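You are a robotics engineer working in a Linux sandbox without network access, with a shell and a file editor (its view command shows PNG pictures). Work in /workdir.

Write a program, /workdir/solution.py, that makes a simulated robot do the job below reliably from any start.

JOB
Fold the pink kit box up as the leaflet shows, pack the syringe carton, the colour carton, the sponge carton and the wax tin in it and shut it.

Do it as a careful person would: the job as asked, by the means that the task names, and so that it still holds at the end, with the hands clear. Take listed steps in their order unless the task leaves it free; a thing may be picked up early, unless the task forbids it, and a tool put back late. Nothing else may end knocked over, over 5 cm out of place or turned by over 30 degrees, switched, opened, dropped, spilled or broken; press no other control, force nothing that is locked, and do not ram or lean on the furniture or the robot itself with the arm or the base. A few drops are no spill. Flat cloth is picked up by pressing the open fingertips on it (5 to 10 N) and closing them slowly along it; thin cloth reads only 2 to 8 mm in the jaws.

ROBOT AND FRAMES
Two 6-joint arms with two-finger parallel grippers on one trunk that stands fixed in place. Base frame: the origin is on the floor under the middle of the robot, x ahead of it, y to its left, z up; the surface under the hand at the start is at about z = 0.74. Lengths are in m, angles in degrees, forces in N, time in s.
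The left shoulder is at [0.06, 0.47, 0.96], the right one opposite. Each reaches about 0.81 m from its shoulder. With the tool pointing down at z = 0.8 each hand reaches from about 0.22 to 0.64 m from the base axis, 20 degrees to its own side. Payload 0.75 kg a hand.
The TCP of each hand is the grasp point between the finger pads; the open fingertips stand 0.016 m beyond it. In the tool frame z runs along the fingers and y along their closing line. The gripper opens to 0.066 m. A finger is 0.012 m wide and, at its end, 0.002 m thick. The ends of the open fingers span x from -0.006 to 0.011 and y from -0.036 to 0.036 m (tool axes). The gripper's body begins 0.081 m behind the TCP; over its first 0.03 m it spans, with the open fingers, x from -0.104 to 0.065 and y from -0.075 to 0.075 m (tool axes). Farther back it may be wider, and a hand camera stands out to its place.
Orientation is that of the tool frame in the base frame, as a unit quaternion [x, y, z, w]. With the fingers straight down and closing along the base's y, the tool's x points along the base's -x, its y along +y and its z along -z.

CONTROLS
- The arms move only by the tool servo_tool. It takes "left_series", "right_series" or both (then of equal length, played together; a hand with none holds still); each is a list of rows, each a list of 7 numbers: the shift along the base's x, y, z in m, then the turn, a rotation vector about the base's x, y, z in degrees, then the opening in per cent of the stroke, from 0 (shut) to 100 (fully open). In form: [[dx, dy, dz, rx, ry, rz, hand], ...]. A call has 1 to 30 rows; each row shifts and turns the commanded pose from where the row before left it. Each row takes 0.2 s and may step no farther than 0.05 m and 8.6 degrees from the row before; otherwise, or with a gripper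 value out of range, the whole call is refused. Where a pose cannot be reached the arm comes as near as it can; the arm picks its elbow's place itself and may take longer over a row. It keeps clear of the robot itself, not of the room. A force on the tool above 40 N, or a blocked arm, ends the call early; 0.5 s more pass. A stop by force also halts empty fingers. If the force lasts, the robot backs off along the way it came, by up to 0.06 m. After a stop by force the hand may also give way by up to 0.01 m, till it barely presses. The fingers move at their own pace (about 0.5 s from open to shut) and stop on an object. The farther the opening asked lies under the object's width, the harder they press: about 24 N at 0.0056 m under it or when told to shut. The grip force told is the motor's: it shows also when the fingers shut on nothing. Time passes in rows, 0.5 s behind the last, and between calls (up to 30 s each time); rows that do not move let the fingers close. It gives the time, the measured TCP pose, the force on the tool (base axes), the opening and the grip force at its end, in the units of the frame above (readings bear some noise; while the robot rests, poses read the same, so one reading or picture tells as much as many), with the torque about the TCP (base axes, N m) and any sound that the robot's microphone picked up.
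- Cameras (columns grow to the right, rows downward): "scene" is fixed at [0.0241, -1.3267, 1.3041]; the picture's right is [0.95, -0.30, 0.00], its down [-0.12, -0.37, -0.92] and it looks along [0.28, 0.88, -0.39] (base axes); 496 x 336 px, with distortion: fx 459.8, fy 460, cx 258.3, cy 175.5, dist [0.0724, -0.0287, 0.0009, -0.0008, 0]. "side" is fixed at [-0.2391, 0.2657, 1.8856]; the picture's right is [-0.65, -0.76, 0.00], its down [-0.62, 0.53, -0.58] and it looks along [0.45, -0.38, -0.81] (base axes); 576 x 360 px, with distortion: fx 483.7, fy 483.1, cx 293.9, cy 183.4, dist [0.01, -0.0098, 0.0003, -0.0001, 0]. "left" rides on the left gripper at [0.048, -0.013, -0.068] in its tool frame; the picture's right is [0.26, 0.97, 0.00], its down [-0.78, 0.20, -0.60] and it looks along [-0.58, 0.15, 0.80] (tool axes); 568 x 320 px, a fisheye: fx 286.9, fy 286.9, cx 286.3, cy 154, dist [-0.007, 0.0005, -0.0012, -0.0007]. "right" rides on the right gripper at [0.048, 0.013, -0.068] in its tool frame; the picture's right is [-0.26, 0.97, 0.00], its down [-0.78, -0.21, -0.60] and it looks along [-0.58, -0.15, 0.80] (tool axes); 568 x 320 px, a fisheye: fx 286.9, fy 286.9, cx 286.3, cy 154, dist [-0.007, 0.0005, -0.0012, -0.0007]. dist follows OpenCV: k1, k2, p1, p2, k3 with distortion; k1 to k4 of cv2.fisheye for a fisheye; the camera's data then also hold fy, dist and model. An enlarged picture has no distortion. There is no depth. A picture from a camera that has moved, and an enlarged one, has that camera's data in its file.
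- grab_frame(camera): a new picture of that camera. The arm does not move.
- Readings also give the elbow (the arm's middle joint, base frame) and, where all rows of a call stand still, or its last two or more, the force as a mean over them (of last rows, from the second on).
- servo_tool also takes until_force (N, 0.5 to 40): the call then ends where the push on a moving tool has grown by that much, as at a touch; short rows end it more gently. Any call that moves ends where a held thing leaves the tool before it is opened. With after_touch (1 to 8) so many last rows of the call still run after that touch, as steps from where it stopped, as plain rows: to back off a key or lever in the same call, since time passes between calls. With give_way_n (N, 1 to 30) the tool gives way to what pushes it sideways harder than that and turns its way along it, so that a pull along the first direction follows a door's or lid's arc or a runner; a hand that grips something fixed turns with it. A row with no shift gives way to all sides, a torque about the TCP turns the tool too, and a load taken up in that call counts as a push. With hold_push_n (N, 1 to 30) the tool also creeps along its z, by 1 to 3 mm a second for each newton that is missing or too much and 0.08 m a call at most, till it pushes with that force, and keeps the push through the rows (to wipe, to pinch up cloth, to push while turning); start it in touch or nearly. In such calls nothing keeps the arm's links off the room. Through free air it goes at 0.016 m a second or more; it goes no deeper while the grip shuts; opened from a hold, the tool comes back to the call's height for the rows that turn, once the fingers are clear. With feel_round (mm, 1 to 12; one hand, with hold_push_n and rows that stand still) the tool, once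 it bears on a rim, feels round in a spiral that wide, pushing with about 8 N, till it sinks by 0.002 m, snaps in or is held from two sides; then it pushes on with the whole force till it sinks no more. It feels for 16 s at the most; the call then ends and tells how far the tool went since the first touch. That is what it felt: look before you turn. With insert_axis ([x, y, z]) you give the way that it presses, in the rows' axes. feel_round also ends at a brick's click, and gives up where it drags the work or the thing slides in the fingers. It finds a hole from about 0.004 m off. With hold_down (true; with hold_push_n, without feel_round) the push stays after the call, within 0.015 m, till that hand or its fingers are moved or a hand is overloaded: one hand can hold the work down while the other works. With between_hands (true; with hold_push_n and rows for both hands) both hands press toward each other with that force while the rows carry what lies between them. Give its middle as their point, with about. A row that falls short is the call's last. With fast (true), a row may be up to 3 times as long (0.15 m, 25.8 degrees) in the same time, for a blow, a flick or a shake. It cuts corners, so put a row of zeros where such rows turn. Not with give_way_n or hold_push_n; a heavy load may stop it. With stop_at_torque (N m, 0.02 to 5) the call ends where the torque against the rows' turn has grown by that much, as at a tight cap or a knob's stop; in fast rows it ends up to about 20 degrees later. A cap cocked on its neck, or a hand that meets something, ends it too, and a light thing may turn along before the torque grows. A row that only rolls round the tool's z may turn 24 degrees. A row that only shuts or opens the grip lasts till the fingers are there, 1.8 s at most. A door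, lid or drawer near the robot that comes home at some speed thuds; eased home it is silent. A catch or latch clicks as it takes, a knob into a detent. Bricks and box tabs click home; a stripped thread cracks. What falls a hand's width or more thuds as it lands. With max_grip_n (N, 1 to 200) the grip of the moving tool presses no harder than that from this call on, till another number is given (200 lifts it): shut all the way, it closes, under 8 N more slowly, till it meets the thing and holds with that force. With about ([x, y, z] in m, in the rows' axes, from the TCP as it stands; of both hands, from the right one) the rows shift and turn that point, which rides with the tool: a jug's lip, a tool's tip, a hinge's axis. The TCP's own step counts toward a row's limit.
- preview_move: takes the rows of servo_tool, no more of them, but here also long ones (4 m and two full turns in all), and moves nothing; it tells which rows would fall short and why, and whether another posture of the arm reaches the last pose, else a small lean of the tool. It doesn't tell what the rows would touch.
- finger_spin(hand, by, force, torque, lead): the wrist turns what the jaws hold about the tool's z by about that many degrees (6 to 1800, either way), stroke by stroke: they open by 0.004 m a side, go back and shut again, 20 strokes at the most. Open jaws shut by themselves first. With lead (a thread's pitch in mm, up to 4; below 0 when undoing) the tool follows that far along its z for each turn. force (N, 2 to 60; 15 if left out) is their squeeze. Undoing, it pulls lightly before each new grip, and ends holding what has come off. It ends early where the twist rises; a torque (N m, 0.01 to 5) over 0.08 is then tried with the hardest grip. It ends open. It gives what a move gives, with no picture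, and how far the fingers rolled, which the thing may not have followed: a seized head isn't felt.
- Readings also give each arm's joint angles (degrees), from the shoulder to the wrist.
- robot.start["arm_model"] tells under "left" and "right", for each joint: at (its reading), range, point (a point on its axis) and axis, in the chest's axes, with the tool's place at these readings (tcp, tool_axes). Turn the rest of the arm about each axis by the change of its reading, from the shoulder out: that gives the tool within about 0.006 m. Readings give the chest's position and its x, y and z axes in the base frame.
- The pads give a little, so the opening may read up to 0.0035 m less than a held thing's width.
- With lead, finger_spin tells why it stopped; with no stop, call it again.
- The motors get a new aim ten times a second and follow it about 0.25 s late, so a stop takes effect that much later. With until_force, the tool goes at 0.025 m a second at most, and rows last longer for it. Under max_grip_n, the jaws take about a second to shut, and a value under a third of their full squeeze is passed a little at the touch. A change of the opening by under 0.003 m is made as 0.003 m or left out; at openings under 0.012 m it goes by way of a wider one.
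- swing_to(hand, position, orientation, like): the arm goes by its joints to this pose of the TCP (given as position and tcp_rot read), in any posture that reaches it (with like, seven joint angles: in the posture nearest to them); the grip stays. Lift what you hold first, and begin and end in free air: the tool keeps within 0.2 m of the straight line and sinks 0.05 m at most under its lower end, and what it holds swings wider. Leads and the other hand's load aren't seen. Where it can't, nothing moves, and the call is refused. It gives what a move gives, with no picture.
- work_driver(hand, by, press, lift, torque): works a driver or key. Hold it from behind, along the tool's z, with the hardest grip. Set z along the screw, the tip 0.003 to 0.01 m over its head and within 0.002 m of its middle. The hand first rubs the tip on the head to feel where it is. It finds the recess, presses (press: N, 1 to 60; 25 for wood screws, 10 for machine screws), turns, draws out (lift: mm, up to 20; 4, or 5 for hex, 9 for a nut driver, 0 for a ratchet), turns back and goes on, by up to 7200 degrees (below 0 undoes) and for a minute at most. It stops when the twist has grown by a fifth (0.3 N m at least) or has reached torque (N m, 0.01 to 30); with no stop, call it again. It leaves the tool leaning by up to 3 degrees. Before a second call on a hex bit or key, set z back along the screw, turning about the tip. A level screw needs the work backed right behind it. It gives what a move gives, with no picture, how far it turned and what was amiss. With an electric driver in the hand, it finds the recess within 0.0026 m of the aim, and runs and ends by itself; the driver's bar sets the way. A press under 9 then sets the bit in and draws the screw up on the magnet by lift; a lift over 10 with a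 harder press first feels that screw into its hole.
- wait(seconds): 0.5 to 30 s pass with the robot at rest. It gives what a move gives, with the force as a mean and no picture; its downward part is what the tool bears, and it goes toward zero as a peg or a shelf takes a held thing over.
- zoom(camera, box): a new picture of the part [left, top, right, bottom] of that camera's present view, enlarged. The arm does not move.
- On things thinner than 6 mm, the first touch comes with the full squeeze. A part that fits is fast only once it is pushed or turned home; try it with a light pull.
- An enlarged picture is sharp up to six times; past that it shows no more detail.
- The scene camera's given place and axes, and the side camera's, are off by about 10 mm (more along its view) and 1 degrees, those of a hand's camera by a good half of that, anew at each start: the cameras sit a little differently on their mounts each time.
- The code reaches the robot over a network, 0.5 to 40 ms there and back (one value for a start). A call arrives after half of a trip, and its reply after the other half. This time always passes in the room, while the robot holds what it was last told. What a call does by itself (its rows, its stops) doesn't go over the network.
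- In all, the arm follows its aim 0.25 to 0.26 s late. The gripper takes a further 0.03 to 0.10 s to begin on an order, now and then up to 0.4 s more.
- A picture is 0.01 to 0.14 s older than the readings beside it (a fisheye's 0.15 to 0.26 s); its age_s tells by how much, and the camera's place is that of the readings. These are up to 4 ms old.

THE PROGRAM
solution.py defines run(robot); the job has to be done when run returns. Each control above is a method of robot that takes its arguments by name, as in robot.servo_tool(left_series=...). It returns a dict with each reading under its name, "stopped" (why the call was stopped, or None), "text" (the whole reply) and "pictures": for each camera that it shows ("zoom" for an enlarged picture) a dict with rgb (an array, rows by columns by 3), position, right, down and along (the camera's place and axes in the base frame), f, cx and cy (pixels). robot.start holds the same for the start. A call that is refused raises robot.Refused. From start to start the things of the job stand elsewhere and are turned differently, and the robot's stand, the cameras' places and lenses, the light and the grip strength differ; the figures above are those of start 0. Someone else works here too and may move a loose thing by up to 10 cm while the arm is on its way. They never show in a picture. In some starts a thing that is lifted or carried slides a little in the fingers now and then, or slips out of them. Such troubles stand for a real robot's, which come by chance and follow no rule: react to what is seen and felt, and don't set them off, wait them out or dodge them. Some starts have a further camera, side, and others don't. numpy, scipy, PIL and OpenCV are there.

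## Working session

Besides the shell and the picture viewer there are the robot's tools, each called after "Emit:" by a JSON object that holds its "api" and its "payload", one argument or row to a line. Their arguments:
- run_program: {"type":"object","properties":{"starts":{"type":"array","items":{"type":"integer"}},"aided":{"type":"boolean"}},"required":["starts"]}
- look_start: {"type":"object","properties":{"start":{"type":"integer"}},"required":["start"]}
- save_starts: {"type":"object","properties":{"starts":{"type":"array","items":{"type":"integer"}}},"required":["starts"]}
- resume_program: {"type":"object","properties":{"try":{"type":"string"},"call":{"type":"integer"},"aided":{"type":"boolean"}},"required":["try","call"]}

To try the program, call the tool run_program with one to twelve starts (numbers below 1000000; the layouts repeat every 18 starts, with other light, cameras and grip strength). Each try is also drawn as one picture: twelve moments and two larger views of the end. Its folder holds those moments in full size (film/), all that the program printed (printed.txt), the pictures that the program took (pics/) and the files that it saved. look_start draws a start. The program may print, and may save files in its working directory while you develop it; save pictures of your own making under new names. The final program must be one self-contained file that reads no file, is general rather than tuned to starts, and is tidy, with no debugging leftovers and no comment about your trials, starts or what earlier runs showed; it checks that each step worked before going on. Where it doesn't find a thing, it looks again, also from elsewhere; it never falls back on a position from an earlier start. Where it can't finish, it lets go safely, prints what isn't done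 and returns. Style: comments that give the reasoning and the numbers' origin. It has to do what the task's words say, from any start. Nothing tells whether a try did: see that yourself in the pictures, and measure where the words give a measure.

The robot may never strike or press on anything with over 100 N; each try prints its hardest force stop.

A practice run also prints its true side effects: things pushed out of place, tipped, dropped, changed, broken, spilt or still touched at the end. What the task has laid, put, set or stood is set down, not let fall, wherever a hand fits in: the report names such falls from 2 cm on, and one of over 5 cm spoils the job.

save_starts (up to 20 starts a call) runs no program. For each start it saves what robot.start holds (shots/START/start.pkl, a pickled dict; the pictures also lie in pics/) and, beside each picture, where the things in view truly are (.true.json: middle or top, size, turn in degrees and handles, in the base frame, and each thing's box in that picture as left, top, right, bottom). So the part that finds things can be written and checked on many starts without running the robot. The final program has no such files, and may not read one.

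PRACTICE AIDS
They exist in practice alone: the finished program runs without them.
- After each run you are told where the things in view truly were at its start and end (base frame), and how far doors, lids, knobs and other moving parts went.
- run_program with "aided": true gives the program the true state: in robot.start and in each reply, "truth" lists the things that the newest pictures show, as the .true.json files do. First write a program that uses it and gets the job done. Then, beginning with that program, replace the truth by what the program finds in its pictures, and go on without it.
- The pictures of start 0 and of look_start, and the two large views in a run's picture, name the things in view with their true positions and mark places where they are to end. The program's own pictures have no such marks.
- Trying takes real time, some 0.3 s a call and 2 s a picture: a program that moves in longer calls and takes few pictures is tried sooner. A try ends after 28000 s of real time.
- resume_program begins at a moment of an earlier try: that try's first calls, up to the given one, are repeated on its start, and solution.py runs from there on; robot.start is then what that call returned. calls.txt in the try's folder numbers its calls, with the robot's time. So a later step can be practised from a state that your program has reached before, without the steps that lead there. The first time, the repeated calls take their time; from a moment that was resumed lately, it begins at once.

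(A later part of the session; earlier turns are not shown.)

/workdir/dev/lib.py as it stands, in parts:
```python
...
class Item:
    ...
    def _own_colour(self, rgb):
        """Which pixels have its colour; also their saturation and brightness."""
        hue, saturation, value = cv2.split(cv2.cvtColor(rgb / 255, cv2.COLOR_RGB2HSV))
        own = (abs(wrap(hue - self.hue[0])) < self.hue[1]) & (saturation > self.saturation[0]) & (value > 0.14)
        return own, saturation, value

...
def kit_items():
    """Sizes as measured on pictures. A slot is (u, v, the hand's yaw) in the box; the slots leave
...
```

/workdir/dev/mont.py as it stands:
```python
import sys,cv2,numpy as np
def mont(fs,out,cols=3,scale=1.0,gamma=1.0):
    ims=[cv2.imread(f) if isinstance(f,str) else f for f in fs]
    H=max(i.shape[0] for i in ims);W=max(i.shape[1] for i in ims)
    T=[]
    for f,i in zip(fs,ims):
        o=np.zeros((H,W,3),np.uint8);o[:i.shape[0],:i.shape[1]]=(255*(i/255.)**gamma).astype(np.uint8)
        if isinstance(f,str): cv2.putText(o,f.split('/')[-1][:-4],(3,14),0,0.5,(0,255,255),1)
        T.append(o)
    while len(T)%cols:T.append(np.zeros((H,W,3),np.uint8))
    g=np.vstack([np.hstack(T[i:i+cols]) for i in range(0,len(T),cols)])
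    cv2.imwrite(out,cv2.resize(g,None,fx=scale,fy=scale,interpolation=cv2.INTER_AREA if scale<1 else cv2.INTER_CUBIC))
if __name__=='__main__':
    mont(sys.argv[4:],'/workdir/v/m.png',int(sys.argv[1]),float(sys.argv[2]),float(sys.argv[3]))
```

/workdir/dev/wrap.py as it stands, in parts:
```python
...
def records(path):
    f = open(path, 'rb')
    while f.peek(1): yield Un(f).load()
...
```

```bash
cd /workdir; cat src/h_fold.py
```

```text
# ----------------------------------------------------------------------------------------- folding

def set_left_by(angle):
    """The angle that a crease keeps after 30 s at a larger one; the law was measured on this card."""
    return 0.632 * (angle - 10) + 1


def overfold_for(kept):
    return (kept - 1) / 0.632 + 10


class Compass:
    """One hand raising a panel the way a pair of compasses draws an arc.

    One fingertip, the needle, holds the parent panel down at some distance from the crease. The
    other takes the panel by its free edge, and follows that edge's arc as the hand leans about the
    needle and the jaws close. Points here are (distance beyond the crease, height).
    """

    def __init__(self, name, length, along, yaw):
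        i = INDEX[name]
        self.name, self.length, self.yaw = name, length, yaw
        self.away, self.tangent = AWAY[i], -AXIS[i]
        self.origin = self.away * (self.away @ PIVOT[i]) + abs(self.tangent) * along
        self.needle = 1 if (rot(Z, yaw) @ Y) @ self.away < 0 else -1

    def pose(self, distance, lean, width, z=CARD):
        return hand(self.origin - self.away * distance + z * Z, self.yaw, lean, heading(-self.away), self.needle, width)

    def edge(self, distance, angle):
        """From the needle to the lower corner of the panel's free edge."""
        return self.length * unit(angle) + CARD / 2 * unit(angle - 90) + (distance, -CARD / 2)

    def width(self, distance, lean, angle):
        """The opening at which the other finger touches the panel: its edge, or its face."""
        if angle < lean + 84:
            edge = self.edge(distance, angle)
            return edge @ unit(lean) - 0.1 * max(0, edge @ unit(lean + 90))  # the pad is 6 degrees askew
        normal = unit(angle - 90)
        return (CARD / 2 + normal @ (distance, -CARD / 2)) / max(unit(lean) @ normal, 0.05)

    def plan(self, start, end):
        """The needle's distance, and rows of (lean, opening, angle) as far as one go can take it."""
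        flat = start < 4
        # On a flat panel the other tip stands on the table, one thickness of card below the needle.
        lean = -2.6 if flat else float(np.clip(start - 52, -1, 20))
        # The open jaws leave 5 mm of play beside the edge.
        distance = max(d for d in np.arange(5, 42, 0.5) if self.width(d, lean, start) < OPEN - 4.8)
        held_at = self.edge(distance, start) @ unit(lean + 90)
        # Beyond 27 degrees the needle slips under a flat panel's grip. The edge may slide along the
        # pad only from a steep start: that drags at the needle, which then pierces if it leans more.
        may_slide = start >= 44
        steepest = 27 if flat else 32 if may_slide else 38
        rows = [(lean, self.width(distance, lean, start), start)]
        for angle in np.arange(start + 1, end + 0.1):
            edge = self.edge(distance, angle)
            sticking = heading(edge) - np.degrees(np.arcsin(min(1, held_at / norm(edge))))
            if sticking > steepest and not may_slide:
                break
            lean = min(steepest, max(lean, sticking, angle - 65), lean + 1)
            # Below 12 mm the jaws move by way of a wider opening, which would stab the card.
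            if self.width(distance, lean, angle) < (14.5 if may_slide else 36):
                break
            rows.append((lean, self.width(distance, lean, angle), angle))
        return distance, np.array(rows)

    def needs(self, arm):
        flat, middle, steep = (self.plan(start, 0)[0] for start in (0, 30, 60))
        return [(arm, self.pose(flat, -3, OPEN), -21 * Z), (arm, self.pose(flat, 27, 50), -21 * Z),
                (arm, self.pose(flat, -3, OPEN, 75), NO_PUSH), (arm, self.pose(middle, 38, 45), -13 * Z),
                (arm, self.pose(steep, 32, 15), -16 * Z),
                (arm, self.pose(middle, 38, OPEN) @ shift(0, 0, -20), NO_PUSH)]


def spaced(rows, count):
    return rows[np.round(np.linspace(0, len(rows) - 1, count)).astype(int)]


def ear_pose(box, name, angle, gap=0.0):
    """Tool pose and opening with the outer fingertip behind an ear that stands at an angle.

    The tip pushes 15 mm from the ear's end and low down: pushed at its top, the ear would bend the
    side instead. The hand leans away from the box, and the jaws close across it.
    """
    i = INDEX[name]
    su, sv = np.sign(PIVOT[i, :2])
    angles = box.angles.copy()
    angles[PARENT[i]], angles[i] = min(90, angles[PARENT[i]] + 3), angle
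    F = panel_frames(angles)[i]
    point = apply(F, (su * 102, sv * (abs(CORNERS[i][:, 1]).max() - 15), 0))
    point[2] = np.clip(point[2], 11, 14)
    opening = float(np.clip(40 - 0.3 * angle, 26, 50))
    R = rot(Y, -su * np.clip((angle - 70) / 4, 0, 15)) @ hand((0, 0, 0), -90, 28, 90 * sv)[:3, :3]
    end = grid([-1.35, 8.5], np.sign(R[0, 1] * su) * (opening / 2 + np.array([0, 2.1])), [16]).reshape(-1, 3)
    ahead = ((end - end.mean(0)) @ R.T @ F[:3, 2]).max() + gap
    return frame(R, point - R @ end.mean(0) - ahead * F[:3, 2] * (1, 1, 0) / norm(F[:2, 2])), opening


def scoop_pose(v, z, lean, opening=OPEN):
    """The left hand before the middle of the front wall, with its lower fingertip at (v, z)."""
    return hand((0, v, z), 0, lean, 90, 1, opening)


def fork_pose(wall, slope, opening=CARD):
    """The left hand along the inner wall, 12 mm from its crease, for these angles to the table."""
    tip = FRONT_CREASE + 53.8 * unit(wall + 1) + 12 * unit(slope) + CARD / 2 * unit(slope - 90)
    return scoop_pose(*tip, 90 - slope, opening)


def rolling_pose(wall, top, inner, along, lean, gap):
    """The left hand's pose and opening for these angles of the front's three creases.

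    Its upper fingertip is on the inner wall, `along` from its crease. Its lower one is behind the
    front wall's outer face by `gap`.
    """
    slope = wall + top + inner
    upper = 47.1 * unit(wall) + 6.7 * unit(wall + top) + along * unit(slope) + CARD / 2 * unit(slope - 90)
    opening = (gap + CARD / 2 - upper @ unit(wall - 90)) / (unit(-lean) @ unit(wall - 90))
    return hand((ROLL_AT, *(FRONT_CREASE + upper)), 0, lean, 90, -1, opening), opening


def pinch_pose(opening):
    """The left hand low astride the upright front wall, its outer finger on the wall."""
    return hand((ROLL_AT, 78.1, 18), 0, 0, 90, 1, opening)


def front_pin(u):
    """Where the right hand holds the base: in line with a push at u, or the box would turn."""
    return hand((u * 0.9, -15, 0), -90, 25, -90)


FRONT_CREASE = np.array([76.6, CARD / 2])
ROLL_AT, PRESS_AT = 54, -57  # u of the two hands on the front wall: over its tabs, clear of each other
# The arguments of rolling_pose as the inner wall is rolled over, and the force (v, z) that creases
# of about 0.28 N m ask for. The wall stays some degrees short of upright while the inner wall
# passes over the ears: pushed in by the wall, they would jam it.
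ROLLING = ((60, 6, 80, 37, 46, 10, -2, -1), (72, 9, 96, 37, 32, 3, -2, -3), (80, 11, 108, 37, 18, 0, -1, -4),
           (84, 11, 118, 38, 8, 0, 0, -4), (87, 12, 128, 39, 3, 0, 0, -4), (89, 13, 136, 41, 0, 0, 0, -4))
INNER_WALL = Compass('inner wall', 44, 0, 0)
EAR_GAP = 21  # the top of a side at 78 degrees stands out by 10 mm; the finger must pass it
EAR_PIN = {'back': hand((0, 55, 0), 0, 30, 90), 'front': hand((0, -45, 0), 0, 30, -90)}
WALL_PRESS = hand((PRESS_AT, 72, 0), 90, 20, 180)


class Folder(Mover):
    """The leaflet's steps up to the wings and the flap."""

    def needle_share(self, arm, compass):
        """What part of the downward force the needle bears, by the moment about the TCP."""
        R = self.box.pose[:3, :3]
        moment, force = 1000 * arm.reading('moment') @ R, arm.reading('wrist_force') @ R
        return 0.5 + (moment @ compass.tangent + 16 * force @ compass.away) / max(force[2], 8) / max(arm.width, 20)

    def draw_arc(self, arm, compass, end, seconds):
        """One go of the compass from the panel's present angle. Returns the angle aimed at."""
        box, name = self.box, compass.name
        start = max(box[name], 0)
        distance, rows = compass.plan(start, end)
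        flat = start < 4
        lean, force = (-3.0, 19) if flat else (rows[0, 0], 17 if start < 45 else 13)
        self.hover(arm, compass.pose(distance, lean, OPEN, 28 + compass.length * unit(min(start, 90))[1]), OPEN)
        if abs(box[name] - start) > 4:
            return None
        if not flat:
            self.work(arm, compass.pose(distance - 4, lean, OPEN, 11))
        arm.finger = compass.needle
        self.press(arm, lambda z: compass.pose(distance, lean, OPEN, z), force, sideways=-2 * compass.away)
        if flat:
            # Both tips have to be down, the needle bearing the most; half a degree shifts a tenth.
            for way, tries in ((-1, 5), (1, 6)):
                for _ in range(tries):
                    if (self.needle_share(arm, compass) - 0.7) * way > 0:
                        break
                    lean += 0.5 * way
                    self.work(arm, [compass.pose(distance, lean, OPEN)] * 2, **holding(force))
            # 12 N on the cut edge lift it by friction without buckling the panel.
            self.work(arm, [compass.pose(distance, lean, OPEN - k) for k in (1, 2, 3, 4, 5, 5, 5)], 30,
                      max_grip_n=12, **holding(force))
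            self.work(arm, [compass.pose(distance, tilt + lean + 2.6, width) for tilt, width, _ in spaced(rows, 18)],
                      **holding(force, 15))
        else:
            path = np.r_[np.linspace((lean, OPEN, start), rows[0], 4)[[1, 2, 3, 3]],
                         spaced(rows, min(36, len(rows) // 3 + 2))]
            # The pads give by about 1.5 mm. A shallow panel is lifted by friction, which takes more.
            squeeze, limit = (4.5, 10) if start < 22 else (1.5, 15)
            # A leaning tip pierces the card from about 25 N, so it presses less as the lean grows.
            for low, high, most in ((-5, 20, force), (20, 33, 13), (33, 46, 9)):
                part = path[(low <= path[:, 0]) & (path[:, 0] < high)]
                if len(part) and self.work(arm, [compass.pose(distance, a, w) for a, w, _ in part],
                                           part[:, 1] - squeeze, (1 - most) * Z, step=50, turn=8, max_grip_n=limit,
                                           **holding(most, part[-1, 0])):
                    break
        self.rig.wait(seconds)
        self.release(arm)
        arm.reach([arm.pose @ shift(0, 0, -20), box.pose @ compass.pose(distance + 15, min(rows[-1, 0], 25), OPEN, 62)],
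                  OPEN)
        return rows[-1, 2]

    def raise_panel(self, compass, least, aim, most):
        """Overfolds a panel until it stays at `least` or more, aiming at `aim`, never past `most`."""
        box, name, arm = self.box, compass.name, self.right
        end = overfold_for(aim)
        for _ in range(14):
            if box[name] >= least:
                return
            self.ensure(compass.needs(arm))
            self.park(self.left)
            start = box[name]
            reached = self.draw_arc(arm, compass, min(end, most), 10 if start < 27 else 30)
            if reached is None:
                continue
            box.expect(name, max(start, set_left_by(reached) - 4), 12)
            # Folded this far, a side presses its ears on the flat walls, which splays them.
            for ear in (NAMES[i] for i in np.flatnonzero(PARENT == INDEX[name]) if reached > 140):
                box.expect(ear, min(box[ear], -10), 12)
            self.observe(arm, name, within=2.5 if reached > 110 else 6)
            # From a shallow start the needle slides up to the crease, and the go falls short.
            if reached > min(end, most) - 2 and start > 55:
                end += np.clip((aim - box[name]) / 0.632, 0, 14)
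        if box[name] < least - 4:
            raise Trouble('the %s stays at %.0f degrees' % (name, box[name]))

    def fold_sides(self):
        """Leaflet, step 2. The window is narrow: the inner wall must pass between the sides, and
        a side that leans outward lifts its ears into the front wall's fold.
        """
        # Each go shifts the blank toward the needle, so the far side first takes it off the leaflet.
        for name in ('far side', 'near side'):
            self.raise_panel(Compass(name, 46.7, 0, 90), 85, 91, 160)

    def ear_needs(self):
        needs = [(self.left, EAR_PIN['back'], -20 * Z), (self.right, EAR_PIN['front'], -20 * Z)]
        for end, part, angle in itertools.product(('near', 'far'), ('back', 'front'), (-20, 60, 160)):
            M, _ = ear_pose(STANDING, '%s %s ear' % (end, part), angle, EAR_GAP * (angle < 0))
            needs.append((self.right if part == 'back' else self.left, M, NO_PUSH))
        return needs

    def pin(self, arm, M, force, lean):
        """Holds the base down with shut fingers, so that the other hand can push the box."""
        self.hover(arm, shift(0, 0, 75) @ M, OPEN)
        arm.reach(self.box.pose @ shift(0, 0, 60) @ M, 0)
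        self.press(arm, lambda z: shift(0, 0, z + 1) @ M, force, lean)

    def sweep_ear(self, arm, name, end):
        box = self.box
        start = box[name]
        M, opening = ear_pose(box, name, start, EAR_GAP)
        self.hover(arm, shift(0, 0, 60) @ M, opening)
        arm.reach(box.pose @ ear_pose(box, name, start, EAR_GAP)[0], step=15, within=2.5)
        poses, openings = zip(*(ear_pose(box, name, a) for a in np.linspace(start, end, int((end - start) / 8) + 2)))
        stopped = self.work(arm, poses, openings)
        for _ in range(0 if stopped else 3):
            arm.make_up()
        self.rig.wait(30)
        back = [ear_pose(box, name, a)[0] for a in np.linspace(end, set_left_by(end) - 22, 8)]
        arm.trim = np.zeros(3)
        self.work(arm, back)
        arm.reach(box.pose @ shift(0, 0, 60) @ back[-1])

    def fold_ears(self):
        """Leaflet, step 3. The front ears must not stand in the way of the inner wall, and the back
        ears not in the way of the back wall.
        """
        box = self.box
        for part, arm, least, aim in (('back', self.right, 88, 94), ('front', self.left, 84, 88)):
            names = [name for name in ('near %s ear' % part, 'far %s ear' % part) if box[name] < least]
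            if not names:
                continue
            self.ensure(self.ear_needs() + self.front_needs())
            self.park(arm)
            self.pin(self.other(arm), EAR_PIN[part], 18, 30)
            for name in names:
                end = overfold_for(aim) - 3
                self.observe(arm, name)
                for _ in range(4):
                    self.sweep_ear(arm, name, end)
                    box.expect(name, set_left_by(end) - 3, 12)
                    self.observe(arm, name)
                    if box[name] >= least:
                        break
                    end = min(end + np.clip((aim - box[name]) / 0.632, 0, 12), 172)
                if box[name] < least - 5:
                    raise Trouble('the %s stays at %.0f degrees' % (name, box[name]))
            self.lift_off(self.other(arm))

    def front_needs(self):
        left, right = self.left, self.right
        return INNER_WALL.needs(left)[:3] + [
            (left, scoop_pose(183, 4, 45), NO_PUSH), (left, scoop_pose(77, 42, 58), -8 * Y),
            (left, fork_pose(0, 112), -8 * Z), (left, fork_pose(55, 108), -5 * Y),
            (left, rolling_pose(*ROLLING[3][:6])[0], -9 * Z), (left, pinch_pose(10), -9 * Z),
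            (right, front_pin(0), -19 * Z), (right, front_pin(ROLL_AT), -19 * Z),
            (right, shift(0, 0, 50) @ WALL_PRESS, -30 * Z), (right, shift(0, 0, 90) @ WALL_PRESS, NO_PUSH)]

    def front_locked(self):
        """Unless its tabs hold it, the front wall springs back to 60 degrees or so."""
        return self.box['front wall'] > 82 and self.box['wall top'] + self.box['inner wall'] > 160

    def observe_front(self, wall, top, inner, doubt, top_doubt):
        """The wall's top is too narrow to be measured well, so its angle is mostly taken as given."""
        self.box.expect('front wall', wall, doubt)
        self.box.expect('wall top', top, top_doubt)
        self.box.expect('inner wall', inner, doubt)
        self.observe(self.left, 'front wall', within=4)

    def crease_inner_wall(self):
        """Bends the inner wall's own crease beforehand, and leaves the front wall half raised.

        Of two fresh creases in a row the first takes all the bend, and the tabs would then strike
        the base short of their slots. Pressed on the table, the first one is spared.
        """
        box, left = self.box, self.left
        if box['front wall'] < 8:
            # The edge of a flat panel has to be lifted before a finger goes under it.
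            self.park(self.right)
            box.expect('inner wall', 0, 0.5)
            self.draw_arc(left, INNER_WALL, 90, 20)
            box.expect('inner wall', 9, 3)
        self.pin(self.right, front_pin(0), 17, 25)
        self.hover(left, scoop_pose(185, 55, 45), OPEN)
        left.finger = 1
        left.reach(box.pose @ scoop_pose(184, 3.5, 45), within=1)
        self.work(left, [scoop_pose(170, 3.5, 45), scoop_pose(160, 7, 45), fork_pose(35, 45, OPEN)], push=(0, -2, 2),
                  step=6)
        widths = np.linspace(OPEN, CARD, 9)[1:]
        self.work(left, [fork_pose(35, 45, width) for width in widths], widths)
        left.finger = 0
        left.grip(0)
        if left.width > 1:
            self.work(left, [fork_pose(20, 55), fork_pose(0, 65)], push=-8 * Z, step=6, turn=4)
            self.work(left, [fork_pose(0, slope) for slope in (80, 95, 112)], turn=4)
            self.rig.wait(20)
            self.work(left, [fork_pose(10, 105), fork_pose(30, 105), fork_pose(55, 108)], push=(0, -3, 2), step=6)
            self.rig.wait(10)
            self.work(left, [fork_pose(42, 98), fork_pose(28, 88)], push=NO_PUSH, step=6)
            expected = (28, 2, 56)
        else:
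            expected = (10, 0, 9)
        left.grip(30, rows=3)
        left.reach(left.pose @ shift(0, 0, -55), step=12)
        self.observe_front(*expected, 12, 2)

    def stand_front_wall(self):
        """Gets the lower finger under the half raised wall, and pushes it 41 mm from its crease."""
        box, left = self.box, self.left
        if not self.right.load.any():
            self.pin(self.right, front_pin(0), 17, 25)
        self.hover(left, scoop_pose(185, 65, 45), OPEN)
        left.finger = 1
        left.reach(box.pose @ scoop_pose(125, 5, 45), step=12)
        way = [scoop_pose(*(FRONT_CREASE + 41 * unit(a) + CARD / 2 * unit(a - 90)), lean)
               for a, lean in ((33, 48), (50, 52), (65, 56), (80, 58), (92, 58))]
        if not self.work(left, way, push=-5 * Y, step=6):
            left.make_up()
            self.rig.wait(25)
        left.trim = np.zeros(3)
        self.work(left, [scoop_pose(100, 36, 55), scoop_pose(118, 32, 52), scoop_pose(180, 82, 50)], push=NO_PUSH,
                  step=10)
        left.finger = 0
        self.observe_front(48, box['wall top'], box['inner wall'], 10, 2)

    def raise_front(self):
        """Leaflet, step 4."""
        box = self.box
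        for _ in range(6):
            creased = box['wall top'] + box['inner wall'] > 35
            if creased and box['front wall'] > 40:
                break
            if not self.right.load.any():
                self.ensure(self.front_needs())
            if creased:
                self.stand_front_wall()
            else:
                self.crease_inner_wall()
        else:
            raise Trouble('the front wall stays at %.0f degrees' % box['front wall'])
        if self.right.load.any():
            self.lift_off(self.right)

    def roll_front(self):
        """Leaflet, step 5: the left hand rolls the inner wall over the ears and pinches it to the
        front wall; the right hand presses on their top until the tabs click into their slots.
        """
        box, left, right = self.box, self.left, self.right
        if self.front_locked():
            return box.lock_front()
        self.ensure(self.front_needs())
        self.park(left)
        self.pin(right, front_pin(ROLL_AT), 17, 25)
        wall, top, inner = box['front wall'], box['wall top'], box['inner wall']
        rows = [(a, *((b, c) if b + c > top + inner else (top, inner)), *rest)
                for a, b, c, *rest in ROLLING if a > min(wall, 80)]
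        M, opening = rolling_pose(wall, top, inner - 18, 37, rows[0][4], 16)
        self.hover(left, shift(0, 0, 50) @ M, OPEN)
        left.finger = -1
        left.reach(box.pose @ M, opening, within=2)
        for row in rows:
            M, opening = rolling_pose(*row[:6])
            if self.work(left, M, [opening - 1.5], (0, *row[6:]), step=6, turn=4):
                raise Trouble('the inner wall jammed')
            left.make_up(0)
        left.finger = 0
        for _ in range(4):
            # The pinch must be low to have leverage, and the jaws only slide down while they are slack.
            self.work(left, [pinch_pose(24)] * 3, 24, -3 * Z)
            for _ in range(4):
                if left.miss[2] < -1.5:
                    left.make_up(3)
            self.work(left, [pinch_pose(w) for w in (20, 16, 12, 10, 10, 10, 10)], [18, 13] + [0] * 5, NO_PUSH)
            if left.width < 10.5:  # three layers of card
                break
        left.goal, left.trim = left.pose, np.zeros(3)
        left.grip(0, 12)  # eased, so that the inner wall can slide down
        for name, angle in (('front wall', 90), ('wall top', 60), ('inner wall', 120)):
            box.expect(name, angle, 1)
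        self.lift_off(right, 40)
        right.reach(box.pose @ hand((-20, -60, 100), 0, 25, -110))
        caught = any(self.press_tabs(v) for v in (0, 1.5, -1.5))
        right.reach(box.pose @ shift(-25, -120, 110) @ WALL_PRESS)
        self.park(right)
        left.grip(30)
        self.lift_off(left)
        self.observe_front(*((90, 88, 92, 3, 3) if caught else (54, 32, 78, 20, 8)))
        if not self.front_locked():
            raise Trouble('the tabs of the inner wall did not catch')
        box.lock_front()

    def press_tabs(self, v):
        """Presses on the ridge of the pinched front wall. Tells whether both tabs clicked."""
        box, right, clicks = self.box, self.right, self.rig.clicks
        right.reach(box.pose @ shift(0, -90, 100) @ WALL_PRESS)
        box.update(right.look())
        # The left forearm passes overhead, so the right hand comes and goes low, over the box.
        low = [shift(0, v - 30, 70) @ WALL_PRESS, shift(0, v, 65) @ WALL_PRESS]
        right.reach(box.pose @ low)
        right.reach(box.pose @ shift(0, v, 59) @ WALL_PRESS, within=1)
        for z, force in ((54, 6), (53, 12), (52, 18), (51, 23), (50, 26), (49, 29), (48, 31), (48, 33)):
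            stopped = self.work(right, [shift(0, v, z) @ WALL_PRESS] * 3, push=-force * Z)
            if force > 20 and not stopped and self.rig.clicks == clicks:
                self.rig.wait(10)  # the creases creep, which saves force: the robot stops at 40 N
            slid_off = apply(right.pose, TIP)[2] < 44
            if stopped or slid_off or self.rig.clicks > clicks + 1:
                break
        if self.rig.clicks > clicks + 1:
            # The slots now hold the inner wall, and without the pinch it goes all the way down.
            box.expect('wall top', 88, 3)
            box.expect('inner wall', 92, 3)
            self.left.grip(30)
            self.work(right, [shift(0, v + 1, 49) @ WALL_PRESS] * 4, push=-28 * Z)
            self.rig.wait(20)
        self.unload(right)
        right.reach([shift(0, 0, 62 - apply(right.pose, TIP)[2]) @ right.pose, box.pose @ low[0]])
        return self.rig.clicks > clicks + 1

    def fold_wings(self):
        """Leaflet, step 6. The wings must pass inside the sides. The flap is left springy: it is
        its pressure on the front wall that keeps the lid shut.
        """
        for name in ('far wing', 'near wing'):
            self.raise_panel(Compass(name, 39, -205, 90), 91, 97, 170)
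        self.raise_panel(Compass('flap', 37.5, 0, 0), 52, 61, 115)


STANDING = Box()
STANDING.angles[[INDEX['near side'], INDEX['far side']]] = 90
```

View /workdir/v/m.png

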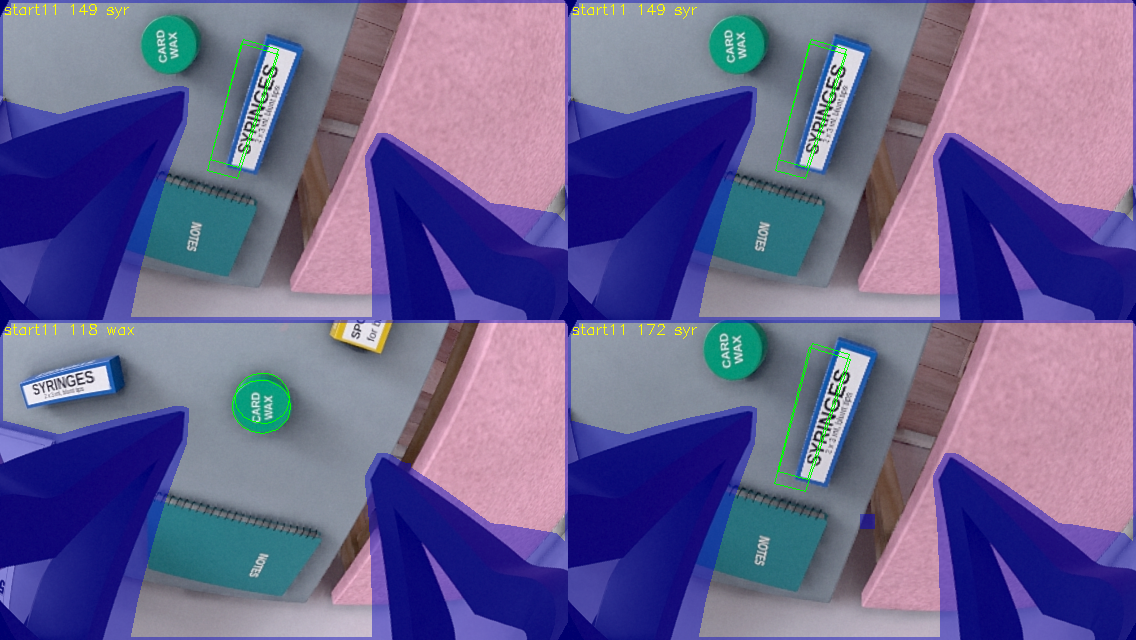

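```bash
cd /workdir/dev; cat t_i.py; cat tl.py; cat wrap.py
```

```text
# t_i.py run:call ... -> montage of sight records with their sightings
from tl import *
ims=[]
for a in sys.argv[1:]:
    run,c=a.split(':');c=int(c)
    for r in records('/workdir/runs/%s/data.pkl'%run):
        if r[0]=='sight' and r[1]>=c:
            _,n,view,name,pose,angles,T=r;box=Box();box.pose,box.angles=pose,angles
            it=[i for i in kit_items() if i.name==name][0];t=T.get(name)
            S=it.sightings(view,box);im=view.rgb[...,::-1].copy();im[view.blind]=im[view.blind]//2+np.uint8((90,0,0))
            for m,M in S:
                for z in (0,19):cv2.polylines(im,[np.int32(view.project(apply(inv(view.pose)@shift(0,0,z)@M,it.outline())))],True,(0,255,0),1)
            cv2.putText(im,'%s %d %s'%(run[4:],n,name[:3]),(3,14),0,.5,(0,255,255));ims.append(im)
            print(run,n,name[:3],'true',t and (ri(np.array(t['centre'][:2])*1000),round(t['yaw'])),[(round(m,1),ri(xyy(M)).tolist()) for m,M in S]);break
mont(ims,'/workdir/v/m.png',2,1.0,0.8)
from lib import *
from mont import mont
import glob
def load(p):return Un(open(glob.glob('/workdir/runs/'+p)[0],'rb')).load()
# ---- development harness (not part of the final program)
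import pickle, sys, time, traceback, io
TRUE = {n: ('pink kit box ' + n.replace('far', 'left').replace('near', 'right').replace('wing', 'lid wing').replace('flap', 'lid flap')) for n in NAMES}
class Spy:
    def __init__(s, robot):
        s.robot = robot; s.start = robot.start; s.Refused = robot.Refused; s.n = 0; s.truth = {}; s.fresh = {}
        s.out = open('out.txt', 'w'); s.data = open('data.pkl', 'wb'); s.note(robot.start)
    def note(s, r):
        if r.get('pictures') and 'truth' in r:
            s.fresh = {t['name']: t for t in r['truth']}; s.truth.update(s.fresh)
    def p(s, *a): print(s.n, *a, file=s.out, flush=True)
    def __getattr__(s, name):
        def f(**kw):
            r = getattr(s.robot, name)(**kw); s.n += 1; s.note(r)
            extra = [k[:40] + ':' + str(v)[:150] for k, v in r.items() if not k.startswith(('left_', 'right_', 'chest', 'text', 'truth', 'pictures', 'stopped', 'time_s', 'taken')) and 'joints allow' not in k and 'stops so far' not in k and 'ush' not in k]
            if name != 'preview_move' and (r.get('stopped') or extra): s.p('  !', name, (r.get('stopped') or '')[:110], *extra)
            return r
        return f
class Pk(pickle.Pickler):
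    def persistent_id(s, o):
        if isinstance(o, type) and o.__module__ == View.__module__ and o.__name__ in globals(): return o.__name__
        if isinstance(o, Spy): return 'SPY'
class Un(pickle.Unpickler):
    def persistent_load(s, n): return globals().get(n)
def _vget(s): return {k: v for k, v in s.__dict__.items() if k not in ('smooth', 'pink', 'blind')}
def _vset(s, d):
    s.__dict__.update(d); s.smooth = cv2.GaussianBlur(s.rgb.astype(np.float32), (0, 0), 0.8); s.pink = s.smooth[..., 0] - s.smooth[..., 1]
View.__getstate__ = _vget; View.__setstate__ = _vset
Rig.__getstate__ = lambda s: {**s.__dict__, 'readings': {k: v for k, v in s.readings.items() if k not in ('pictures', 'truth')}}
def record(kind, *o): Pk(SPY.data).dump((kind, SPY.n, *o)); SPY.data.flush()
def records(path):
    f = open(path, 'rb')
    while f.peek(1): yield Un(f).load()
def P(*a): SPY and SPY.p(*a)
def r1(x): return np.round(x, 1)
def true_pose(truth):
    b = truth.get('pink kit box')
    return None if b is None else planar(b['centre'][0] * 1000, b['centre'][1] * 1000, b['yaw'] - 180)
def xyy(M): return r1([M[0, 3], M[1, 3], heading(M[:, 0])])
def short(n): return ''.join(w[0] for w in n.split()) if ' ' in n else n
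def draw(view, pose, angles):
    im = view.rgb[..., ::-1].copy(); C = inv(view.pose) @ pose
    _, Q, _, _ = pink_edges(angles, inv(C)[:3, 3]); px = view.project(apply(C, Q))
    for a in px[~view.hidden(px)]: cv2.circle(im, (int(round(a[0])), int(round(a[1]))), 0, (0, 255, 0), -1)
    return im
_update = Box.update
def update(s, view):
    before = (s.pose.copy(), s.angles.copy(), s.doubt.copy()); ok = _update(s, view); T = SPY.fresh
    record('update', view, before, T)
    bad = []
    for i, n in enumerate(NAMES):
        t = T.get(TRUE[n], {}).get('now')
        if i and (before[2][i] > 4 or (t is not None and abs(t - s.angles[i]) > 2.5)): bad.append('%s=%.0f(%s)%s' % (short(n), s.angles[i], '-' if t is None else '%.0f' % t, '?%.0f' % s.doubt[i] if s.doubt[i] > 3 else ''))
    B = true_pose(T); e = None if B is None else xyy(inv(B) @ s.pose)
    if bad or not ok or VERBOSE or (e is not None and abs(e).max() > 3): P('   see', view.arm.side[0], 'ok' if ok else 'FAIL', '%d/%.2f' % (s.fit.found.sum(), s.fit.share), np.round(xyy(s.pose)).astype(int), 'err', e, *bad)
    return ok
Box.update = update
def logged(cls, name, fmt):
    old = getattr(cls, name)
    def f(s, *a, **k):
        r = old(s, *a, **k)
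        try: t = fmt(s, r, *a, **k)
        except Exception as e: t = 'logerr %r' % e
        if t: P(name, t)
        return r
    f.__name__ = name; setattr(cls, name, f)
def ri(x): return np.round(x).astype(int)
def _item_err(it):
    t = SPY.fresh.get(it.name)
    return '?' if t is None else r1([it.pose[0, 3] - t['centre'][0] * 1000, it.pose[1, 3] - t['centre'][1] * 1000, 0 if it.round else wrap(heading(it.pose[:, 0]) - t['yaw'], 180)])
logged(Mover, 'pick', lambda s, r, arm, it, g, w, *a: '%s %s %s at %s err %s lean %.0f w %.1f G %.1f' % (it.name[:3], arm.side[0], r, ri(xyy(it.pose)), _item_err(it), np.degrees(np.arccos(-g[2, 2])), arm.width, arm.reading('grip_force')))
logged(Mover, 'bring', lambda s, r, t, h: '%s' % ri(xyy(t)))
logged(Packer, 'watched_pose', lambda s, r: 'none' if r is None else '%s' % xyy(r))
logged(Mover, 'haul', lambda s, r, *a: '' if r else 'LOST')
logged(Mover, 'best_place', lambda s, r, needs, *a: '%s room %.0f' % (ri(xyy(r)), s.room_at(r, needs)))
logged(Mover, 'carry', lambda s, r, *t: ri(xyy(s.box.pose)).tolist())
logged(Mover, 'drag', lambda s, r, *t: ri(xyy(s.box.pose)).tolist())
logged(Folder, 'draw_arc', lambda s, r, arm, c, end, *a: '%s %.0f to %s' % (short(c.name), s.box[c.name], r and round(r)))
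logged(Folder, 'sweep_ear', lambda s, r, arm, n, end: '%s to %.0f' % (short(n), end))
logged(Bench, 'survey', lambda s, r: 'box %s err %s leaflet %s n=%d' % (ri(xyy(s.box.pose)), xyy(inv(true_pose(SPY.truth)) @ s.box.pose) if SPY.truth else '', ri(xyy(s.rig.leaflet.pose)), len(s.calibration.sightings)))
_sight = Bench.sight
def sight(s, item, views, worst):
    if len(views) == 1: record('sight', views[0], item.name, s.box.pose, s.box.angles.copy(), SPY.fresh)
    return _sight(s, item, views, worst)
Bench.sight = sight
_work = Mover.work
def work(s, arm, *a, **k):
    r = _work(s, arm, *a, **k); R = s.box.pose[:3, :3]
    line = '  w %s tip %s miss %s F %s w %.1f G %.0f' % (arm.side[0], ri(apply(inv(s.box.pose) @ arm.pose, TIP + Y * arm.finger * arm.width / 2)), ri(arm.miss @ R), ri(arm.reading('wrist_force') @ R), arm.width, arm.reading('grip_force'))
    name = sys._getframe(1).f_code.co_name
    P(line, name if name not in TRACE else trace(*TRACE[name]))
    return r
Mover.work = work
def trace(*names):
    SPY.truth = {}
    for c in TRCAM:
        if c in SPY.start['pictures'] or RESUME:
            try: SPY.grab_frame(camera=c)
            except Exception: pass
        if all(TRUE[n] in SPY.truth for n in names): break
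    return ' '.join('%s=%s' % (short(n), round(SPY.truth[TRUE[n]]['now']) if TRUE[n] in SPY.truth else '-') for n in names)
_withdraw = Job.withdraw
def withdraw(s):
    if sys.exc_info()[1] is not None:
        tb = traceback.extract_tb(sys.exc_info()[2]); P('TROUBLE', repr(sys.exc_info()[1])[:150], '<'.join(f.name for f in tb[::-1] if f.name not in ('f', 'work'))[:120])
        Pk(open('t%d.pkl' % SPY.n, 'wb')).dump((s, SPY.n, SPY.truth, STEP))
    return _withdraw(s)
Job.withdraw = withdraw
RECOVER = True; STEP = 0
TRCAM = ('side', 'scene', 'left'); SPY = None; PRE = None; TRACE = {}; VERBOSE = False; RESUME = None; LAST = 99; EXTRA = None
def run(robot):
    global SPY, STEP
    np.set_printoptions(suppress=True); SPY = Spy(robot); first = 0
    if RESUME:
        job, SPY.n, SPY.truth, first = Un(open(RESUME, 'rb')).load()
        old = {it.name: it for it in job.items}; job.items = kit_items()
        for it in job.items: it.pose = old[it.name].pose; it.packed = getattr(old[it.name], 'packed', False)
        job.box.__dict__.setdefault('locked', np.zeros(len(NAMES), bool)); job.__dict__.setdefault('carried', None)
        if PRE: PRE(job)
    else: job = Job(SPY)
    try:
        for k, (step, _, creases) in enumerate(job.steps()):
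            if k < first or k > LAST: continue
            if k > first or not RESUME:
                if k: Pk(open('s%d.pkl' % k, 'wb')).dump((job, SPY.n, SPY.truth, k))
            STEP = k; P('STEP', k, step.__name__, 't=%.0f' % job.rig.readings['time_s'], 'cpu=%.0f' % time.process_time())
            if not RECOVER: step()
            elif not job.attempt(step, creases): raise Trouble('GAVE UP')
        Pk(open('s%d.pkl' % (min(k, LAST) + 1), 'wb')).dump((job, SPY.n, SPY.truth, min(k, LAST) + 1)); P('END t=%.0f' % job.rig.readings['time_s'], 'cpu=%.0f' % time.process_time())
        if EXTRA: EXTRA(job)
        if LAST > 8: job.withdraw(); P('FINAL', *['%s=%.0f' % (short(n), SPY.truth[TRUE[n]]['now']) for n in NAMES[1:] if TRUE[n] in SPY.truth])
    except Exception:
        P('EXC', traceback.format_exc()[-700:]); Pk(open('sx.pkl', 'wb')).dump((job, SPY.n, SPY.truth, k))
```

```bash
cd /workdir/dev; cat > /tmp/t.py <<'E'
from tl import *
ims=[]
for r in records('/workdir/runs/076_start11/data.pkl'):
    if r[0]=='sight' and r[1] in (149,172) and r[3].startswith('syr'):
        _,n,view,name,pose,angles,T=r
        it=kit_items()[0]
        own,s,v=it._own_colour(view.smooth*view.arm.balance)
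        im=view.rgb[...,::-1].copy(); im[own&~view.blind]=(0,0,255); ims.append(im)
        h=cv2.cvtColor(view.smooth*view.arm.balance/255,cv2.COLOR_RGB2HSV)
        print(n,view.arm.balance,'note',h[220,180].round(2),h[230,230].round(2),'shadow',h[175,190].round(2),'blue',h[165,245].round(2),h[45,285].round(2))
        if len(ims)==2:break
mont(ims,'/workdir/v/m.png',2,1.0,0.8)
E
PYTHONPATH=.:$PYTHONPATH python3 /tmp/t.py; cat t_o.py
```

```text
149 [1.0048076  0.97044706 0.96173733] note [188.29   0.74   0.4 ] [189.55   0.7    0.41] shadow [2.2247e+02 1.8000e-01 3.6000e-01] blue [2.7693e+02 6.0000e-02 8.2000e-01] [215.82   0.9    0.61]
172 [1.0048076  0.97044706 0.96173733] note [188.59   0.73   0.4 ] [188.3    0.72   0.39] shadow [198.33   0.27   0.26] blue [221.44   0.31   0.44] [3.1234e+02 5.0000e-02 8.1000e-01]
# table sightings against the truth, for hue windows
from tl import *
import os
if not os.path.exists('/tmp/ontable.pkl'):
    R=[]
    for p in sorted(glob.glob('/workdir/runs/07[3-9]*/data.pkl')):
        seen=set()
        for r in records(p):
            if r[0]=='sight':
                t=r[6].get(r[3]);key=(r[3],*np.round(r[2].q/3))
                if t and t['centre'][2]<0.7505 and key not in seen:seen.add(key);R.append((p.split('/')[-2],*r[1:]))
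    Pk(open('/tmp/ontable.pkl','wb')).dump(R)
R=Un(open('/tmp/ontable.pkl','rb')).load()
for nm,hues in (('syr',((217,12),(222,17))),('col',(None,)),('spo',(None,)),('wax',(None,))):
  for hue in hues:
    out=[]
    for run,n,view,name,pose,angles,T in R:
        if name[:3]!=nm or view.pose[2,3]<200:continue
        box=Box();box.pose,box.angles=pose,angles;it=[i for i in kit_items() if i.name==name][0];t=T[name]
        if hue:it.hue=hue
        S=[(m,norm(M[:2,3]-np.array(t['centre'][:2])*1000)) for m,M in it.sightings(view,box)]
        out.append(min(S) if S else (99,0))
    o=np.array(out);print(nm,hue,len(o),'misfit quartiles',r1(np.percentile(o[:,0],[25,50,75,90])),'<2.5:',(o[:,0]<2.5).sum(),'worst err <2.5/<4.5/<6.5',[r1(o[o[:,0]<k,1].max()) for k in (2.5,4.5,6.5)])
```

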